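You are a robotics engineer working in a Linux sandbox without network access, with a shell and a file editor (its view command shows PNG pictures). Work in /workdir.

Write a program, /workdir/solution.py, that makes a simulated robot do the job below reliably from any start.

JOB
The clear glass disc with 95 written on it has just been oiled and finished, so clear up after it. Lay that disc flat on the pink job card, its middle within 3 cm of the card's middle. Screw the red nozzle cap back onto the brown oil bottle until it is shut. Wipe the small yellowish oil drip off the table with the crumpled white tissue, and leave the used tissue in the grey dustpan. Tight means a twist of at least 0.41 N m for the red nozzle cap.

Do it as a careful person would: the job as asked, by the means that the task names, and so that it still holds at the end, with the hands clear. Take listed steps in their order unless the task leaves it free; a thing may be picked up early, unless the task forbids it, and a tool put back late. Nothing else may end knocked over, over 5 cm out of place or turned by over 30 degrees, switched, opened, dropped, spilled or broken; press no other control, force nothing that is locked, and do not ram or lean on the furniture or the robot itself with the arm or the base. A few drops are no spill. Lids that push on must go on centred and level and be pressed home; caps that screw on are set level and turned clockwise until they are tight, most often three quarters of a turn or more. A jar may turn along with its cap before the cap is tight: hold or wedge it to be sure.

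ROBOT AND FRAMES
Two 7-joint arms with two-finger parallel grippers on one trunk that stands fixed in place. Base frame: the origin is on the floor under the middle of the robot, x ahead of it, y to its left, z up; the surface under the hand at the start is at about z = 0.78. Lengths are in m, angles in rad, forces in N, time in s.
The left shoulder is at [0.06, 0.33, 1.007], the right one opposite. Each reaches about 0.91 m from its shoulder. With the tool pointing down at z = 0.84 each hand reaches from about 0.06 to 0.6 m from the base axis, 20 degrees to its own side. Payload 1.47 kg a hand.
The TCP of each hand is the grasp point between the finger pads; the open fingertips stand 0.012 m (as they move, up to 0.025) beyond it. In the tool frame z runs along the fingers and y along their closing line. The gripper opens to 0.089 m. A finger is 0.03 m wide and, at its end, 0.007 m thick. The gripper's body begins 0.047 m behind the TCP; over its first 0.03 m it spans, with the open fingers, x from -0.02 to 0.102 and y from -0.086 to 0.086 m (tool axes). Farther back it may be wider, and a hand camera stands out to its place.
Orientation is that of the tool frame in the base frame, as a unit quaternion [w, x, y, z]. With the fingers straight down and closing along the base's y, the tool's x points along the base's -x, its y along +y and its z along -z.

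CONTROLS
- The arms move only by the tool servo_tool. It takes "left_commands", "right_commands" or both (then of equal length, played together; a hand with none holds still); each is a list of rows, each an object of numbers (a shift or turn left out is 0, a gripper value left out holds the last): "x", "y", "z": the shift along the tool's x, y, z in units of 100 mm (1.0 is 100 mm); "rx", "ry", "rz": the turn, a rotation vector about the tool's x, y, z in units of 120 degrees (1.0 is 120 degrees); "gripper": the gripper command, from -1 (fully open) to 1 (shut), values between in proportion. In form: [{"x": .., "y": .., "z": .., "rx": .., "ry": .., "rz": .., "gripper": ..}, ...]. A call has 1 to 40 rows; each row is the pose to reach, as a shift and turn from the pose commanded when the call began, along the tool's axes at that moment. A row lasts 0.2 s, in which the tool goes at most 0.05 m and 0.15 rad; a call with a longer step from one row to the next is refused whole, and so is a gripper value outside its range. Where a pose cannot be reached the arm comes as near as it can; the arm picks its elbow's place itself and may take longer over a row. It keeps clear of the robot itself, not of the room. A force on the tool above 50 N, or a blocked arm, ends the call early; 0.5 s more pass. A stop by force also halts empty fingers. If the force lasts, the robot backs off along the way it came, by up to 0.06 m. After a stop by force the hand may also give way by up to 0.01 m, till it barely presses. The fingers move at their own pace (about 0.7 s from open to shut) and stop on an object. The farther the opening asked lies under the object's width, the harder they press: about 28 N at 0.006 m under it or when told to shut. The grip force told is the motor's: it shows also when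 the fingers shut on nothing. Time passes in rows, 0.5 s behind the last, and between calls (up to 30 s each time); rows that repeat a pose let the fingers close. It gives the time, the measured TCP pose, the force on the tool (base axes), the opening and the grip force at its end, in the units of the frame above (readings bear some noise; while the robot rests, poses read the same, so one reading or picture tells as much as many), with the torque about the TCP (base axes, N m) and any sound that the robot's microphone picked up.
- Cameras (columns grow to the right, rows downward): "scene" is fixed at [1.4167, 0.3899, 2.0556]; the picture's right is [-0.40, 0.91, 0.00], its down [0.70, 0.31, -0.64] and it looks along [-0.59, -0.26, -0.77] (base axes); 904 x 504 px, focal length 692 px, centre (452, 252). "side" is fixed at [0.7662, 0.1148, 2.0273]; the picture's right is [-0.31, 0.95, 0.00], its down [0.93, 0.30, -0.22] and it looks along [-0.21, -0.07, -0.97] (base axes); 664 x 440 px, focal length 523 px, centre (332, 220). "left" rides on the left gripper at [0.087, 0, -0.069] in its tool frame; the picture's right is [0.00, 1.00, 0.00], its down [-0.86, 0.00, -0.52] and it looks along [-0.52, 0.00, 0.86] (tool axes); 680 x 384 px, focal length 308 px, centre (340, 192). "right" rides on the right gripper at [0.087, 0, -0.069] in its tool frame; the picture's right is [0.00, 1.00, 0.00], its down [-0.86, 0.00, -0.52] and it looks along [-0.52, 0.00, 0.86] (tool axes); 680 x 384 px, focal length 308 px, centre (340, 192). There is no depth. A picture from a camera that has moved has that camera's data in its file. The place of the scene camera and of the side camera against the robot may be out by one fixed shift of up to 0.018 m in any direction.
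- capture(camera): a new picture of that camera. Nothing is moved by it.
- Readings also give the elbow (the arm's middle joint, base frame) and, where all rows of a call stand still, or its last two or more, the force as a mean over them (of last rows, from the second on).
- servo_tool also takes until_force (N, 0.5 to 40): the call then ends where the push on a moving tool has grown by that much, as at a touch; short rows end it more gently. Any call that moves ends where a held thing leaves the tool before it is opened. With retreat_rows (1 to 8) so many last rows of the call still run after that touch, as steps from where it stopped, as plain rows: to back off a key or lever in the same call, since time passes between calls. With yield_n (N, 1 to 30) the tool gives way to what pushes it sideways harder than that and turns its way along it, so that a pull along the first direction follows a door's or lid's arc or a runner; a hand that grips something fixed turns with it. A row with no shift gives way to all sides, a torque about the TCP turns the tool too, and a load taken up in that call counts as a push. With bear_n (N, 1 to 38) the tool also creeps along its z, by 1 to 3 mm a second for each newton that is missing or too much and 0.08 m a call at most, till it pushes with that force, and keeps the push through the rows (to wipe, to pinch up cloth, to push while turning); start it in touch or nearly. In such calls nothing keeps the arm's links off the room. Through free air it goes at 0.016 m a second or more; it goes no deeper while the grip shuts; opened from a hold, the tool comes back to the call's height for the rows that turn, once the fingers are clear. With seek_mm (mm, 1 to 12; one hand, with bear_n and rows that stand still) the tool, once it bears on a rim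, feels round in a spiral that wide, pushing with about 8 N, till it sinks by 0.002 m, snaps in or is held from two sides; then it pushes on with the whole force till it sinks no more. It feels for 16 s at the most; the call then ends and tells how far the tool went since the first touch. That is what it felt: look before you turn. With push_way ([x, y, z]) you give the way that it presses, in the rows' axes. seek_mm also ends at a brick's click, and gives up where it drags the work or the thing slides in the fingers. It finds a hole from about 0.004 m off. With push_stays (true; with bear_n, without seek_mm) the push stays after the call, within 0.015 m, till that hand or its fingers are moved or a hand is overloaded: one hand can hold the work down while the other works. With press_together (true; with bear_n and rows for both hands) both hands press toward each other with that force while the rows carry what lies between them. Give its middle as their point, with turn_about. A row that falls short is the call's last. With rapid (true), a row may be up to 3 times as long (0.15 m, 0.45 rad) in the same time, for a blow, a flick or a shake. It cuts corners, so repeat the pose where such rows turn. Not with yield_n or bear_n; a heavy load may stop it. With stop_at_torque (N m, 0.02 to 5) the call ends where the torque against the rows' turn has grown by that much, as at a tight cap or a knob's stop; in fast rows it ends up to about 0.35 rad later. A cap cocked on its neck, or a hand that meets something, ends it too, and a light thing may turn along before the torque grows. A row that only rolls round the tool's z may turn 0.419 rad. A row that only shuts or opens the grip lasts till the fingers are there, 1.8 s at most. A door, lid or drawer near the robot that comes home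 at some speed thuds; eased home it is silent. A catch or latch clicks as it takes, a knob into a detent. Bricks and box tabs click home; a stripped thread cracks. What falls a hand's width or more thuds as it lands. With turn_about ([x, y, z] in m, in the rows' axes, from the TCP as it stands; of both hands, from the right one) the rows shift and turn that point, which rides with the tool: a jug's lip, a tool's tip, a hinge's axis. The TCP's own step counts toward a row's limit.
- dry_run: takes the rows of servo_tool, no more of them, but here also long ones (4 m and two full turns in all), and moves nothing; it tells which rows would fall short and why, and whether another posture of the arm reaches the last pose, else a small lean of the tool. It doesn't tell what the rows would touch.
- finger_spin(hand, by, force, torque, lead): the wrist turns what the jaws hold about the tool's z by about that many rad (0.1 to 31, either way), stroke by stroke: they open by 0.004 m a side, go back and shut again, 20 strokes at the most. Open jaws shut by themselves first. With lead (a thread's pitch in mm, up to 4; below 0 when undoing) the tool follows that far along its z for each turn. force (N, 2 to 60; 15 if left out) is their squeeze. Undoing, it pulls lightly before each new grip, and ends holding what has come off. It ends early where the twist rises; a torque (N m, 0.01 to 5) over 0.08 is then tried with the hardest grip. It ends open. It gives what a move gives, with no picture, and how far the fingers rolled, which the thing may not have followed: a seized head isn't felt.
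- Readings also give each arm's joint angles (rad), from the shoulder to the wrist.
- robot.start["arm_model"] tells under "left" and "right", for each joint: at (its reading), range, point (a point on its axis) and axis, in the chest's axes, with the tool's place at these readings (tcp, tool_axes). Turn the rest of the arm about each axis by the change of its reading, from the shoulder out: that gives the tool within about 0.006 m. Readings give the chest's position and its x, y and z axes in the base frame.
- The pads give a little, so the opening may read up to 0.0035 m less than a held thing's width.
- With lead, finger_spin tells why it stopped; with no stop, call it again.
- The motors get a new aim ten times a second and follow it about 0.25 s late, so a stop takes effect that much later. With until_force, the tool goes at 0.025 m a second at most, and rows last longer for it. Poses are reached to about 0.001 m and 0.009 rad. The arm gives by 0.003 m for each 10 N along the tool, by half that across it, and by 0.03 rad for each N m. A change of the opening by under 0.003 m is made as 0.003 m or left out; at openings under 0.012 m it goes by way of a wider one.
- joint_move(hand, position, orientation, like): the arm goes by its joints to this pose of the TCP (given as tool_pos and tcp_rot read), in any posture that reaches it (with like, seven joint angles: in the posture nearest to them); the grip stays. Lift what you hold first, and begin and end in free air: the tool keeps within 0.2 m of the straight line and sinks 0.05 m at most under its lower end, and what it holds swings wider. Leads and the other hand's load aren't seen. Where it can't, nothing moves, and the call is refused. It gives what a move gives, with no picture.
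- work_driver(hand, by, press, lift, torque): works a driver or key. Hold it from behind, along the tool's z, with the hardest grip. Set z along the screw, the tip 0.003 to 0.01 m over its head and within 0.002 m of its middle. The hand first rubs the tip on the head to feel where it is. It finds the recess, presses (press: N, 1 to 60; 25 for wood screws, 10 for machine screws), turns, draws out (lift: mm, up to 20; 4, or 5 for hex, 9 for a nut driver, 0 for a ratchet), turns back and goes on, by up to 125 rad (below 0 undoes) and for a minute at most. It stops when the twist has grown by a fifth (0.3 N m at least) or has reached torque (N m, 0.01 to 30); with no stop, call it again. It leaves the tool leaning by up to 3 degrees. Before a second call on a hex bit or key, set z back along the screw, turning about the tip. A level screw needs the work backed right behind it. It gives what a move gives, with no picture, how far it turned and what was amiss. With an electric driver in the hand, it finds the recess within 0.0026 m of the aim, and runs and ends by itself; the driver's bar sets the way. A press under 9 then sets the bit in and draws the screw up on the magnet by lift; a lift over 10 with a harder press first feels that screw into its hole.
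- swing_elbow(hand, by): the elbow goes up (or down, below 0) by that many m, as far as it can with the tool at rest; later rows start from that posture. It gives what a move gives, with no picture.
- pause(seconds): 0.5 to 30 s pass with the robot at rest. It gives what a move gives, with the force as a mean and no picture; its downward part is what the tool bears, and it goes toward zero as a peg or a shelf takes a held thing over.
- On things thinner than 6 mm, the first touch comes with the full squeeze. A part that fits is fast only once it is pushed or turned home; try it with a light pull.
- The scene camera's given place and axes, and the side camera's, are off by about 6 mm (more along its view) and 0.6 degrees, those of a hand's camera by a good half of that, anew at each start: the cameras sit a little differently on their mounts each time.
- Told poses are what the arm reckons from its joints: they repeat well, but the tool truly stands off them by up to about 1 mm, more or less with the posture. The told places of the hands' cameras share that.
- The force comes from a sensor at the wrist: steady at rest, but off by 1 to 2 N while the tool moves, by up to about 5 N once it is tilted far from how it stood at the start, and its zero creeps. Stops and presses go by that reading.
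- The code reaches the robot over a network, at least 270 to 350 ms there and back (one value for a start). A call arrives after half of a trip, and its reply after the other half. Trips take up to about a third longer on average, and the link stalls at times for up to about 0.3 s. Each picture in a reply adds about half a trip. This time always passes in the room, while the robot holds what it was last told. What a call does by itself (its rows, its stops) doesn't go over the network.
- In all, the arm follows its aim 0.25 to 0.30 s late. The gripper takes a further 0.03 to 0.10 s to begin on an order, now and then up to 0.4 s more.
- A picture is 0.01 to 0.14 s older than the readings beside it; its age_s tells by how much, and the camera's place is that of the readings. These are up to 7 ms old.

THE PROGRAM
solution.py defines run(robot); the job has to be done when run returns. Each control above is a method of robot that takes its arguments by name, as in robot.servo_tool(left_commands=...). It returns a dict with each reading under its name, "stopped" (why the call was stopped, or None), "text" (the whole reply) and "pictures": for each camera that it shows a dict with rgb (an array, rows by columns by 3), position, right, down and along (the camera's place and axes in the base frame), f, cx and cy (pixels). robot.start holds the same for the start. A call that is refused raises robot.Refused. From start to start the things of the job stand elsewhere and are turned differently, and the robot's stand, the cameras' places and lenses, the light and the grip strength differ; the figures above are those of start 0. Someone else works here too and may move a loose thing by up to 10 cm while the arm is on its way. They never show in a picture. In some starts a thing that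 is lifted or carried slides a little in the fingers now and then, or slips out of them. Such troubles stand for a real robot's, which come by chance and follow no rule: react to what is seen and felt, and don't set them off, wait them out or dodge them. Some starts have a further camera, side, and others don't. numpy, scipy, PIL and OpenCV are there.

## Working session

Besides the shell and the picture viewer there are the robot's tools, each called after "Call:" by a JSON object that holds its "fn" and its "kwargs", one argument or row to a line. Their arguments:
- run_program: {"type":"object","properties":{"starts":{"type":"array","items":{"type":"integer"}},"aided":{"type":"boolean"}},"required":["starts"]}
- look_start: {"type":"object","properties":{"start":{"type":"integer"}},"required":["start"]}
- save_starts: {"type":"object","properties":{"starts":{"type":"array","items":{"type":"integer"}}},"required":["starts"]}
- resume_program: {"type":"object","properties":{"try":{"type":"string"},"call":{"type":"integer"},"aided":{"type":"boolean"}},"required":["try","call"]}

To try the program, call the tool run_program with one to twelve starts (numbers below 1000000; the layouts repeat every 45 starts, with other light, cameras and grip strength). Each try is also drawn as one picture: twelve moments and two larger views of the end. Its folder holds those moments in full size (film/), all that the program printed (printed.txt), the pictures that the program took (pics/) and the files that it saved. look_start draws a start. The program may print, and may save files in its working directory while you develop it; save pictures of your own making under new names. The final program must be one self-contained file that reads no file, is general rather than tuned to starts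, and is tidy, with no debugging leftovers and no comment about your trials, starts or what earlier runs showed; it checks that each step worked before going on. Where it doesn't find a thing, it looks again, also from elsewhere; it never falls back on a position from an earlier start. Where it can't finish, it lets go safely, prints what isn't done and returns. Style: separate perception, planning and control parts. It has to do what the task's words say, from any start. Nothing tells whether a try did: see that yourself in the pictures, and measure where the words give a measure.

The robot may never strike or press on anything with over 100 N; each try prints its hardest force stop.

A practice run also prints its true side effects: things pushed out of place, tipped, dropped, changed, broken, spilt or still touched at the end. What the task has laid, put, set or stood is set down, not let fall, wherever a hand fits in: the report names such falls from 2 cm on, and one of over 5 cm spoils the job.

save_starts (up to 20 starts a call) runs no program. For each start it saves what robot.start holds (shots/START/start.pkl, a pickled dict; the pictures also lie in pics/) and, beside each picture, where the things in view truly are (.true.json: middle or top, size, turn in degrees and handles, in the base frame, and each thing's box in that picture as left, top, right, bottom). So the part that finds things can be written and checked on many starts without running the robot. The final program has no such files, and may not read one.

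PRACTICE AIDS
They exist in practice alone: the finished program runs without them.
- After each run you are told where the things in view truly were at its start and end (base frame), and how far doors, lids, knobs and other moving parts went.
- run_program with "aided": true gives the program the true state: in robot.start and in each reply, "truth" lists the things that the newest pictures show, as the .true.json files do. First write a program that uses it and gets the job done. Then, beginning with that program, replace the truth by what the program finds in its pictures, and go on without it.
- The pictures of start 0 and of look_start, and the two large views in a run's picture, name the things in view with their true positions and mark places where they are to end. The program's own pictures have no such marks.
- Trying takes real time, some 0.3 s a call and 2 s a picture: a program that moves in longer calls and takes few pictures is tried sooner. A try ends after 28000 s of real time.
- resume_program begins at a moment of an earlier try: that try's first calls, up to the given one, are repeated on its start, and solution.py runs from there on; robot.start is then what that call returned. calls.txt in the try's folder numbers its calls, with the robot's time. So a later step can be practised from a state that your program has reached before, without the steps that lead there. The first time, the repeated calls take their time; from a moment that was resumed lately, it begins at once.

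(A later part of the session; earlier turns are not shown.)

View /workdir/dev/m.png

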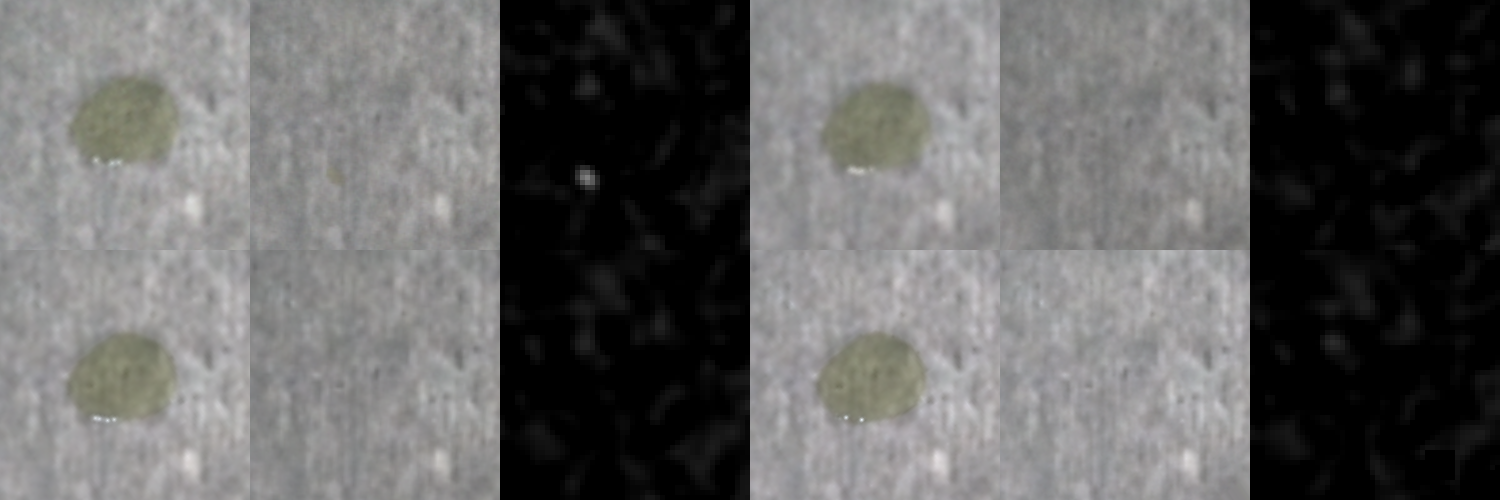

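```bash
cd /workdir/dev; cp p5_plain.py p5_dev.py; sed -i 's/^ONLY = .*/ONLY = range(7)/' p5_dev.py; cat build.sh; cat p5_dev.py; wc -l p*.py; cat p0_head.py p4_job.py
```

```text
# sh build.sh        -> with the lines marked "# DEV";  sh build.sh final -> without them
cd /workdir/dev && cat p0_head.py p1a.py p1b.py p1c.py p2_planning.py p3_control.py p4_job.py > /tmp/all.py
if [ "$1" = final ]; then grep -v '# DEV$' /tmp/all.py > ../solution.py; else cat /tmp/all.py p5_dev.py > ../solution.py; fi
python3 -c "import ast;ast.parse(open('/workdir/solution.py').read())"


def log(*a, **k):
    print(*a, **k)


def dev_steps(steps, env):
    np.set_printoptions(precision=4, suppress=True, linewidth=200)
    return [steps[i] for i in ONLY]


ONLY = range(7)
DEBUG = 0
  102 p0_head.py
  150 p1a.py
  333 p1b.py
   73 p1c.py
  385 p2_planning.py
  137 p3_control.py
  536 p4_job.py
   13 p5_dev.py
   39 p5_inject.py
   13 p5_plain.py
   31 p5_topple.py
 1812 total
"""Clear up after an oiled glass disc: disc onto the job card, cap onto the bottle,
oil drip wiped up, tissue into the dustpan.

Parts: geometry, perception (pictures to places), planning (places to hand poses),
control (poses to robot calls) and the job's steps, each of which checks its result.

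A hand's pose is (x, y, z, heading, lean).  The heading is the compass direction of the
hand's camera side; the lean tips the fingers from straight down toward the heading.
"""
from contextlib import suppress
from itertools import combinations, product

import cv2
import numpy as np
from scipy.optimize import least_squares
from scipy.spatial.transform import Rotation

# ======================================================================================
# Geometry
# ======================================================================================

TABLE = 0.78
FULL_OPEN = 0.0887
TRAVEL_Z = TABLE + 0.20         # at this TCP height the fingers pass over everything
CAMERA_MOUNT = np.array([0.087, 0.0, -0.069])

DISC_RADIUS, DISC_THICKNESS = 0.047, 0.005
CARD_SIZE = np.array([0.127, 0.076])
# Outlines of the round things: (radius, height) from the foot up.
CAP_OUTLINE = [(0.0165, 0.0), (0.0165, 0.016), (0.0095, 0.017), (0.0095, 0.019),
               (0.0048, 0.023), (0.0024, 0.044)]
BOTTLE_OUTLINE = [(0.023, 0.0), (0.0255, 0.004), (0.0255, 0.074), (0.0235, 0.081),
                  (0.019, 0.087), (0.0128, 0.091), (0.0128, 0.108)]
CAP_SHOULDER, BOTTLE_HEIGHT = 0.022, BOTTLE_OUTLINE[-1][1]
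# A fallen cap rests on skirt and nozzle: the dip of its axis, and the height of its skirt's middle.
FALLEN_DIP, FALLEN_HEIGHT = np.radians(27), 0.0183
# The dustpan in its own axes: origin in the middle of its floor, x toward the lip.
PAN_BACK, PAN_KNEE, PAN_FRONT, PAN_LIP, PAN_HANDLE = -0.083, -0.037, 0.084, 0.129, -0.209
PAN_HALF_WIDTH, PAN_WALL, PAN_FLOOR = 0.12, 0.045, 0.005
PAN_BED = (0.13, 0.19)          # the middle of a thing that lies well in the pan is within this


class Setback(Exception):
    """An attempt did not come out as it should; the step may be tried afresh."""


def wrap(angle):
    return (angle + np.pi) % (2 * np.pi) - np.pi


def direction(angle):
    return np.stack([np.cos(angle), np.sin(angle)], -1)


def bearing(vector):
    return np.arctan2(vector[..., 1], vector[..., 0])


def distance(a, b):
    """Distance in the table's plane."""
    return np.linalg.norm(np.asarray(a)[..., :2] - np.asarray(b)[..., :2], axis=-1)


def make_pose(xy, z, heading, lean=0.0):
    xy = np.asarray(xy, float)
    return np.stack(np.broadcast_arrays(xy[..., 0], xy[..., 1], z, heading, lean), -1)


def raised(pose, by):
    return pose + np.array([0.0, 0.0, by, 0.0, 0.0])


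def shifted(pose, by):
    return pose + np.array([by[0], by[1], 0.0, 0.0, 0.0])


def tool_axes(pose):
    """Rotation matrices, with the tool's axes as columns, for one pose or many."""
    c, s = np.cos(pose[..., 3]), np.sin(pose[..., 3])
    cl, sl = np.cos(pose[..., 4]), np.sin(pose[..., 4])
    return np.stack([np.stack([c * cl, s * cl, sl], -1),
                     np.stack([s, -c, 0 * c], -1),
                     np.stack([c * sl, s * sl, -cl], -1)], -1)


def ahead(poses, by):
    """The poses shifted along their heading."""
    xy = poses[..., :2] + np.asarray(by)[..., None] * direction(poses[..., 3])
    return make_pose(xy, poses[..., 2], poses[..., 3], poses[..., 4])


def placed(points, place):
    """Points (x, y, height) of a thing that stands at (x, y, yaw), in the base frame."""
    c, s = np.cos(place[2]), np.sin(place[2])
    turn = np.array([[c, s, 0.0], [-s, c, 0.0], [0.0, 0.0, 1.0]])
    return np.asarray(points) @ turn + [place[0], place[1], TABLE]


def fingertip_reach(opening):
    """How far the fingertips stand beyond the TCP; their linkage swings on an arc."""
    return np.interp(opening, [0.0, 0.03, 0.045, 0.06, 0.075, FULL_OPEN],
                     [0.0255, 0.0252, 0.024, 0.0215, 0.0175, 0.0125])


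# ======================================================================================
# The job
# ======================================================================================

ATTEMPTS = 6
LOOKOUT_Z = TABLE + 0.30
# Lookouts of the left hand as (x, y, heading, lean), angles in degrees; the right's mirror them.
LOOKOUTS = [(0.34, 0.20, -150, 20), (0.42, 0.28, -75, 20), (0.56, 0.22, 0, 35)]
FURTHER_LOOKOUTS = [(0.76, 0.22, -10, 40), (0.30, 0.42, 60, 20), (0.30, 0.10, -90, 20),
                    (0.50, 0.00, -60, 25), (0.60, 0.45, 10, 25), (0.74, 0.05, -30, 40)]
PARKING = (0.30, 0.52, 10, 0)
FARTHEST_STRAY = 0.3            # of a thing that was dropped or moved

DISC_TOLERANCE = 0.02
SEATED_HEIGHT = 0.099           # of the cap's lower edge, dropped over the neck but not yet turned
SCREWING_TORQUE, PROOF_TORQUE = 0.55, 0.47
LEAST_TURN = np.pi              # a cap that jams sooner is cocked
OIL_TRACE = 0.3e-4              # m^2


class Bench:
    """Both hands and what they know of the table.  Finds things and brings a hand to them."""

    def __init__(self, robot):
        link = Link(robot)
        self.left, self.right = Hand(link, "left"), Hand(link, "right")
        self.scene = Scene()
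        self.upright_posture = self.right.reading("joint angles")

    @staticmethod
    def station(hand, spot):
        x, y, heading, lean = spot
        side = hand.arm.outward
        return make_pose((x, side * y), LOOKOUT_Z, side * np.radians(heading), np.radians(lean))

    def park(self, hand):
        pose = self.station(hand, PARKING)
        if hand.miss(pose) > 0.02:
            hand.travel(pose, within=0.02)

    def withdraw(self):
        """Takes both hands out of the way; a bottle that is held is left standing."""
        left, right = self.left, self.right
        if left.opening < CAP_OPENING:
            left.set_opening(CAP_OPENING)
        self.park(left)
        if right.pose[4] > STEEPEST_UPRIGHT_LEAN:
            right.set_opening(FULL_OPEN)
            back = ahead(right.pose, -HOLD_RUN_UP)
            right.go(back, make_pose(back[:2], SWING_Z, *back[3:]), step=0.025, within=0.03)
            right.swing(self.station(right, PARKING), self.upright_posture)
        self.park(right)

    def survey(self):
        """Looks the table over with both hands, and learns from that how their cameras sit."""
        views = []
        for hand, spots in ((self.right, LOOKOUTS + FURTHER_LOOKOUTS[:1]), (self.left, LOOKOUTS)):
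            own = [hand.look()]
            hand.set_opening(0.0)
            log('empty', hand.opening, end='; ')  # DEV
            for spot in spots:
                hand.travel(self.station(hand, spot), within=0.02)
                own.append(hand.look())
            hand.mount_error = find_mount_error(own)
            for view in own:
                view.camera = view.told.remounted(hand.mount_error)
            views += own
            if hand is self.right:
                self.park(hand)
        self.upright_posture = self.right.reading("joint angles")
        self.scene.update(views, "pan")
        self.scene.note_clutter(views)
        if len(self.scene.places) < 7: log('survey misses', {*self.scene.lying, 'pan'} - set(self.scene.places))  # DEV

    def search(self, hand, name):
        """Looks around the thing's last place, then from all lookouts, until it shows."""
        last = self.scene.places.pop(name, None)
        log('search', name)  # DEV
        near = [] if last is None else [hand.arm.overview(last, turn) for turn in (0.0, -0.8, 0.8)]
        views = []
        for pose in near + [self.station(hand, spot) for spot in FURTHER_LOOKOUTS + LOOKOUTS]:
            hand.travel(pose, z=TABLE + 0.27, within=0.03)
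            views.append(hand.look())
            # The dustpan may be too large for one view.
            seen, _ = self.scene.update(views if name == "pan" else views[-1:], name)
            if name in seen and (last is None or distance(self.scene[name], last) < FARTHEST_STRAY):
                log('found', name, self.scene[name])  # DEV
                return
            self.scene.places.pop(name, None)
        raise Setback(f"the {name} is nowhere to be seen")

    def need(self, hand, name):
        if name not in self.scene.places:
            self.search(hand, name)

    def observe(self, hand, name):
        """Takes a look; tells whether the thing showed in it and all lay as had been thought."""
        seen, moved = self.scene.update([hand.look()], name)
        if name not in seen:
            self.search(hand, name)
        return name in seen and not moved

    def look_over(self, hand, name):
        """Finds a thing afresh, from above."""
        self.need(hand, name)
        hand.travel(hand.arm.overview(self.scene[name]), within=0.02)
        self.observe(hand, name)

    def close_in(self, hand, name, plan, opening, z=TRAVEL_Z):
        """Brings the open hand to just above its planned grasp, looking from afar and from near."""
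        self.need(hand, name)
        hand.set_opening(opening)
        for _ in range(5):
            pose, planned_for = plan(), self.scene[name]
            if pose is None:
                raise Setback(f"there is no room to take the {name}")
            hand.travel(hand.arm.pulled_in(raised(pose, max(z - pose[2], 0.1))), z=z)
            if not self.observe(hand, name):
                continue
            hand.go(hand.arm.pulled_in(raised(shifted(pose, self.scene[name] - planned_for), 0.055)))
            if self.observe(hand, name):
                return shifted(pose, self.scene[name] - planned_for)
        raise Setback(f"the {name} does not stay in one place")


class DiscWork:
    """The left hand lays the glass disc on the job card."""

    def __init__(self, bench):
        self.bench, self.scene, self.hand = bench, bench.scene, bench.left
        self.side, self.way = None, None

    def lay(self):
        self.bench.need(self.hand, "card")
        if self.way is None or not self.is_on_card():
            self.carry(self.take())
            if not self.is_on_card():
                raise Setback("the disc does not lie on the card's middle")

    def is_on_card(self):
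        hand, scene = self.hand, self.scene
        hand.travel(hand.arm.overview(scene["card"]), within=0.02)
        seen, _ = scene.update([hand.look()])
        for name in {"card", "disc"} - seen:
            self.bench.search(hand, name)
        log('disc off card %.4f' % distance(scene["disc"], scene["card"]))  # DEV
        return distance(scene["disc"], scene["card"]) < DISC_TOLERANCE

    def plan(self):
        self.side, self.way = plan_disc_carry(self.hand.arm, self.scene)
        return ahead(raised(self.way[0], -DISC_LIFT), -self.side * 0.009)

    def take(self):
        """The open fingers come down beside the disc and slide onto it; gives their height."""
        hand = self.hand
        pose = self.bench.close_in(hand, "disc", self.plan, FULL_OPEN)
        hand.go(raised(pose, 0.012), within=0.0015)
        if not hand.touch_down(raised(pose, -0.008)) or hand.pose[2] > pose[2] + 0.005:
            raise Setback("the fingers did not come down beside the disc")
        pose[2] = hand.pose[2] + 0.0003
        hand.follow([ahead(pose, self.side * 0.014)], step=0.004)
        hand.set_opening(0.07)
        return pose[2]

    def carry(self, z):
        hand, way = self.hand, raised(self.way, z + DISC_LIFT - self.way[0, 2])
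        try:
            hand.check_hold("disc")
            hand.go(raised(hand.pose, DISC_LIFT), step=0.006)
            hand.check_hold("disc")
            hand.go(*way[1:], step=0.02, turn=0.08)
            hand.check_hold("disc")
        finally:
            if hand.holds("disc"):
                hand.touch_down(raised(hand.pose, z - 0.006 - hand.pose[2]))
            hand.set_opening(FULL_OPEN)
            self.scene.add("disc", ahead(hand.pose, self.side * DISC_OFFSET))
            hand.follow([ahead(raised(hand.pose, 0.001), -self.side * 0.012)], step=0.004)


class CapWork:
    """The right hand holds the bottle from the side while the left screws the cap on."""

    def __init__(self, bench):
        self.bench, self.scene = bench, bench.scene
        self.hand, self.holder = bench.left, bench.right
        self.bottle_home = None         # where the bottle stood, if it had to be shifted
        self.holder_posts = None
        self.cap_handled = False
        self.grasp = None               # the pose in which the fingers are round the seated cap
        self.turned = 0.0               # how far the cap has been screwed on

    def screw_on(self):
        bench, scene = self.bench, self.scene
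        if "cap" in scene.lying:
            self.find_cap()
        bench.look_over(self.hand, "bottle")
        place = plan_bottle_place(self.holder.arm, self.hand.arm, scene)
        if distance(place, scene["bottle"]) > 0:
            if self.bottle_home is None:
                self.bottle_home = scene["bottle"]
            self.shift_bottle(place)
        self.hold_bottle()
        scene.lying.remove("bottle")
        try:
            if "cap" in scene.lying:
                self.set_cap_on()
            else:
                self.return_to_cap()
            self.tighten()
        finally:
            scene.lying.add("bottle")
        bench.withdraw()

    def find_cap(self):
        """Finds the cap afresh; after a slip it may have to be stood up."""
        hand, scene = self.hand, self.scene
        for _ in range(3):
            self.bench.look_over(hand, "cap")
            if not self.cap_handled:
                return
            hand.travel(hand.arm.top_view(scene["cap"]), within=0.01)
            fallen = fallen_cap_place(hand.look(), scene["cap"])
            if fallen is None:
                return
            self.stand_cap_up(*plan_righting(hand.arm, scene, fallen))
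        raise Setback("the cap does not stay upright")

    def stand_cap_up(self, grasp, drop):
        """Takes the fallen cap by its skirt and tips it so far that it rocks onto its foot."""
        hand, above = self.hand, raised(drop, 0.025)
        z = plan_carry_height(hand.arm, grasp, above, obstacles(self.scene, "cap"), 0.033, CAP_LOAD)
        log('righting', grasp, drop, z)  # DEV
        hand.set_opening(CAP_OPENING)
        hand.travel(make_pose(grasp[:2], TABLE + 0.12, grasp[3]))
        hand.go(raised(grasp, 0.04), until_force=8.0)
        hand.touch_down(grasp)
        hand.set_opening(0.0)
        try:
            hand.check_hold("cap")
            hand.travel(above, z=z, step=0.025)
        finally:
            if hand.holds("cap"):
                hand.touch_down(raised(hand.pose, drop[2] - 0.005 - hand.pose[2]))
            self.scene.add("cap", hand.pose)
            hand.set_opening(CAP_OPENING)
            hand.go(raised(hand.pose, 0.05), make_pose(hand.pose[:2], TABLE + 0.14, hand.pose[3]), within=0.01)

    def put_bottle_back(self):
        if self.bottle_home is not None:
            self.shift_bottle(self.bottle_home)
            self.bench.park(self.hand)

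    def shift_bottle(self, goal):
        """Carries the bottle by its neck, just over the table, without turning it."""
        hand, scene = self.hand, self.scene
        pose = self.bench.close_in(
            hand, "bottle", lambda: plan_bottle_shift(hand.arm, scene, goal), NECK_OPENING)
        hand.go(pose, step=0.015, within=0.0015)
        hand.set_opening(0.0)
        try:
            hand.check_hold("bottle's neck")
            hand.go(raised(pose, BOTTLE_LIFT), step=0.005)
            hand.go(raised(shifted(pose, goal - scene["bottle"]), BOTTLE_LIFT), step=0.008)
            hand.check_hold("bottle's neck")
        finally:
            if hand.holds("bottle's neck"):
                hand.touch_down(raised(hand.pose, -BOTTLE_LIFT - 0.007))
            scene.add("bottle", scene["bottle"] + hand.pose[:2] - pose[:2])
            hand.set_opening(NECK_OPENING)
            hand.go(hand.arm.pulled_in(raised(hand.pose, 0.07)))
        self.bench.look_over(hand, "bottle")
        if distance(scene["bottle"], goal) > 0.012:
            raise Setback("the bottle does not stand where it was put")

    def capping_heading(self, hold):
        """With this heading the left fingers leave the holder's view of the cap free."""
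        toward = self.hand.arm.bearing_to(self.scene["bottle"])
        return toward + np.clip(wrap(hold[3] - toward), -WRIST_RANGE, WRIST_RANGE)

    def hold_bottle(self):
        """Each hand finds the bottle with its own camera, and the right one takes hold of it."""
        hand, holder, scene = self.hand, self.holder, self.scene
        bottle = scene["bottle"]
        plan = plan_hold(holder.arm, hand.arm, scene, bottle)
        if plan is None:
            raise Setback("there is no room to hold the bottle")
        pose, posture, self.holder_posts = plan
        hand.set_opening(CAP_OPENING)
        hand.travel(hand.arm.pulled_in(make_pose(bottle, TRAVEL_Z, self.capping_heading(pose))))
        if not self.bench.observe(hand, "bottle"):
            raise Setback("things have been moved")
        pose, bottle = shifted(pose, scene["bottle"] - bottle), scene["bottle"]
        self.bench.park(hand)
        holder.set_opening(FULL_OPEN)
        holder.swing(raised(ahead(pose, -HOLD_RUN_UP), SWING_Z - pose[2]), posture)
        across, aim = direction(pose[3] + np.pi / 2), pose
        for height, guard in ((0.09, {}), (0.0, {"until_force": 10.0})):
            holder.go(raised(ahead(aim, -HOLD_RUN_UP), height), step=0.025, **guard)
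            seen = [each.place for each in sight_bottle(holder.look())
                    if distance(each.place, bottle) < 0.014]
            if not seen:
                raise Setback("the bottle is not where it stood")
            aim = shifted(pose, across * (across @ (seen[0] - bottle)))
        holder.go(aim, step=0.012, within=0.001)
        holder.set_opening(0.0)
        holder.check_hold("bottle")

    def cap_is_down(self):
        """Whether the holder sees the cap over the neck, and not on its rim or missing."""
        hold = self.holder.pose
        height = cap_foot_height(self.holder.look(), ahead(hold, HOLD_SHORT)[:2], hold[3])
        log('cap height', height and round(height, 4), end='; ')  # DEV
        return height is not None and height < SEATED_HEIGHT + 0.005

    def take_cap(self):
        """Gives how far ahead of the TCP the cap's axis is held."""
        hand, scene = self.hand, self.scene

        def plan():
            posts = np.vstack([obstacles(scene, "cap"), self.holder_posts + ARM_GAP])
            return plan_pinch(hand.arm, scene["cap"], CAP_GRIP_HEIGHT, CAP_OPENING, posts)

        pose = self.bench.close_in(hand, "cap", plan, CAP_OPENING, HIGH_CARRY_Z)
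        self.cap_handled = True
        hand.go(raised(pose, 0.006), step=0.02, within=0.001)
        if not hand.touch_down(raised(pose, -0.01)) or hand.pose[2] > pose[2] + 0.002:
            raise Setback("the fingers did not come down beside the cap")
        hand.go(raised(hand.pose, CAP_GRIP_HEIGHT))
        hand.set_opening(0.0)
        hand.check_hold("cap")
        view, pose = hand.look(), hand.pose
        fit = fit_upright(view, cap_likeness(view), CAP_OUTLINE, pose[:2])
        offset = (fit.place - pose[:2]) @ direction(pose[3])
        if fit.match < 0.6 or abs(offset) > 0.005:
            raise Setback("the cap is not in the middle of the fingers")
        return offset

    def set_cap_on(self):
        hand, scene = self.hand, self.scene
        offset, pickup = self.take_cap(), hand.pose
        on_table = make_pose(scene["bottle"], pickup[2], self.capping_heading(self.holder.pose))
        above = raised(ahead(on_table, -offset), BOTTLE_HEIGHT + 0.016)
        posts = np.vstack([obstacles(scene, "cap", "bottle"), self.holder_posts])
        z = plan_carry_height(hand.arm, pickup, above, posts, 0.033, CAP_LOAD)
        try:
            hand.travel(above, z=z, step=0.025, within=0.0008)
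            hand.check_hold("cap")
            hand.touch_down(raised(above, -0.032), 4.0)
            self.seat_cap()
        except Setback:
            if hand.holds("cap"):
                hand.travel(raised(pickup, 0.02), z=z, step=0.025)
                hand.touch_down(raised(pickup, -0.005))
            else:
                scene.add("cap", hand.pose)
            raise
        scene.remove("cap")
        log('seated off', (hand.pose[:2] - above[:2]) * 1000)  # DEV
        self.grasp = ahead(raised(hand.pose, pickup[2] + SEATED_HEIGHT - hand.pose[2]), offset)
        self.turned = 0.0
        self.regrasp()

    def regrasp(self):
        """Lets the cap settle level on the neck, and centres the fingers round it."""
        self.hand.set_opening(0.042)
        self.hand.go(self.grasp, within=0.0008)

    def seat_cap(self):
        """Feels round on the bottle's rim until the cap has dropped over the neck."""
        for _ in range(3):
            self.hand.check_hold("cap")
            if self.cap_is_down():
                return
            self.hand.servo([{}] * 3, bear_n=8.0, seek_mm=6.0)
        if not self.cap_is_down():
            raise Setback("the cap did not drop onto the neck")

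    def return_to_cap(self):
        """Brings the fingers round a cap that an earlier attempt has left on the neck."""
        if not self.cap_is_down():
            self.scene.add("cap", self.scene["bottle"])
            raise Setback("the cap is no longer on the bottle")
        heading = self.capping_heading(self.holder.pose)
        self.grasp = make_pose(self.scene["bottle"], self.grasp[2], heading)
        self.hand.travel(raised(self.grasp, 0.06), z=HIGH_CARRY_Z)
        self.hand.go(self.grasp, step=0.01, until_force=8.0)

    def tighten(self):
        """Turns the cap until it resists; one that jams too soon is undone and seated anew."""
        hand = self.hand
        for _ in range(4):
            self.turned += hand.spin(12.0, SCREWING_TORQUE)
            tight = hand.meets_twist(PROOF_TORQUE)
            log('tight', tight, hand.reading("gripper_force"))  # DEV
            if tight and self.turned > LEAST_TURN:
                break
            if tight:
                hand.spin(-self.turned - 1.0, 2 * SCREWING_TORQUE)
                self.turned = 0.0
                self.regrasp()
                hand.set_opening(0.0)
                self.seat_cap()
        else:
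            raise Setback("the cap does not get tight")
        hand.set_opening(CAP_OPENING)
        hand.go(hand.arm.pulled_in(raised(hand.pose, 0.05)))
        if not self.cap_is_down():
            raise Setback("the cap is not down on the bottle")


class OilWork:
    """The right hand wipes the drip up with the tissue and leaves that in the dustpan."""

    def __init__(self, bench):
        self.bench, self.scene, self.hand = bench, bench.scene, bench.right
        self.tissue = "tissue"          # the name it goes by: once gripped it looks different
        self.pickup = None

    def have_tissue(self):
        """Takes the tissue by its top, unless the fingers hold it."""
        hand, scene, name = self.hand, self.scene, self.tissue
        if hand.holds("tissue"):
            return
        scene.lying.add(name)
        pose = self.bench.close_in(hand, name, lambda: plan_tissue_pinch(hand.arm, scene, name), FULL_OPEN)
        hand.go(pose, step=0.02, until_force=10.0)
        hand.set_opening(0.0)
        log('tissue grip', hand.opening)  # DEV
        scene.remove(name)
        self.tissue, self.pickup = "used tissue", pose
        self.carry(hand.arm.pulled_in(raised(pose, 0.04)))

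    def carry(self, *waypoints, **options):
        """Goes through the poses with the tissue; if it is lost on the way, notes where."""
        try:
            self.hand.go(*waypoints, **{"step": 0.025, **options})
            self.hand.check_hold("tissue")
        except Setback:
            if not self.hand.holds("tissue"):
                self.scene.add(self.tissue, self.hand.pose)
            raise

    def carry_low(self, pose, **options):
        arm, start = self.hand.arm, self.hand.pose
        z = plan_carry_height(arm, start, pose, obstacles(self.scene, "drip"), 0.0, TISSUE_LOAD)
        self.carry(*arm.route(start, pose, z), **options)

    def wipe(self):
        hand, scene = self.hand, self.scene
        if "drip" in scene.lying:
            self.bench.look_over(hand, "drip")
            scene.lying.remove("drip")
        self.have_tissue()
        site = oily = scene["drip"]
        for _ in range(3):
            way = plan_wipe(hand.arm, scene, oily)
            self.carry_low(raised(way[0], 0.04))
            self.carry(way[0], step=0.015)
            self.carry(*way, raised(way[-1], 0.04), step=0.01)
            self.carry_low(plan_glance(hand.arm, scene, site), within=0.01)
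            left = oil_left(hand.look(), site)
            log('oil left', left)  # DEV
            if left is None:
                raise Setback("the wiped place cannot be seen")
            area, oily = left
            if area < OIL_TRACE:
                scene.remove("drip")
                return
        raise Setback("there is still oil on the table")

    def bin_tissue(self):
        hand, scene = self.hand, self.scene
        self.have_tissue()
        self.bench.need(hand, "pan")
        self.carry_low(hand.arm.overview(scene["pan"]), within=0.02)
        self.bench.observe(hand, "pan")
        pose = plan_pan_drop(hand.arm, scene)
        self.carry_low(hand.arm.pulled_in(raised(pose, 0.07)), within=0.01)
        self.carry(pose, step=0.015, within=0.008, until_force=6.0)
        log('width at drop', hand.opening)  # DEV
        self.release()
        hand.go(hand.arm.pulled_in(raised(pose, 0.09)), within=0.01)
        hand.set_opening(FULL_OPEN)
        self.bench.observe(hand, self.tissue)
        self.bench.look_over(hand, "pan")
        log('in pan', rectangle_gap(scene[self.tissue], scene["pan"], PAN_BED))  # DEV
        if rectangle_gap(scene[self.tissue], scene["pan"], PAN_BED) > 0:
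            raise Setback("the tissue does not lie in the dustpan")
        scene.remove(self.tissue)
        self.bench.park(hand)

    def release(self):
        self.hand.set_opening(DROP_OPENING)
        self.scene.add(self.tissue, self.hand.pose)

    def put_tissue_down(self):
        """Lays a tissue that is still held back where it was taken."""
        if self.hand.holds("tissue"):
            self.carry_low(raised(self.pickup, 0.04), within=0.01)
            self.hand.touch_down(self.pickup)
            self.release()


def persist(bench, step):
    """Tries a step until its own checks pass; tells whether they did."""
    for _ in range(ATTEMPTS):
        try:
            step()
            return True
        except Setback as setback:
            print(f"Setback: {setback}.")
            with suppress(Setback):
                bench.withdraw()
    return False


def run(robot):
    bench = Bench(robot)
    disc, cap, oil = DiscWork(bench), CapWork(bench), OilWork(bench)
    steps = [("look the table over", bench.survey),
             ("lay the disc on the job card", disc.lay),
             ("screw the cap onto the bottle", cap.screw_on),
             ("put the bottle back in its place", cap.put_bottle_back),
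             ("wipe the drip up", oil.wipe),
             ("leave the tissue in the dustpan", oil.bin_tissue),
             ("see that the disc is still on the card", disc.lay)]
    steps = dev_steps(steps, locals())  # DEV
    while steps and persist(bench, steps[0][1]):
        steps.pop(0)
    for tidy in (oil.put_tissue_down, bench.withdraw):
        with suppress(Setback):
            tidy()
    print("Not done: " + "; ".join(what for what, _ in steps) + "." if steps else "All done.")
```

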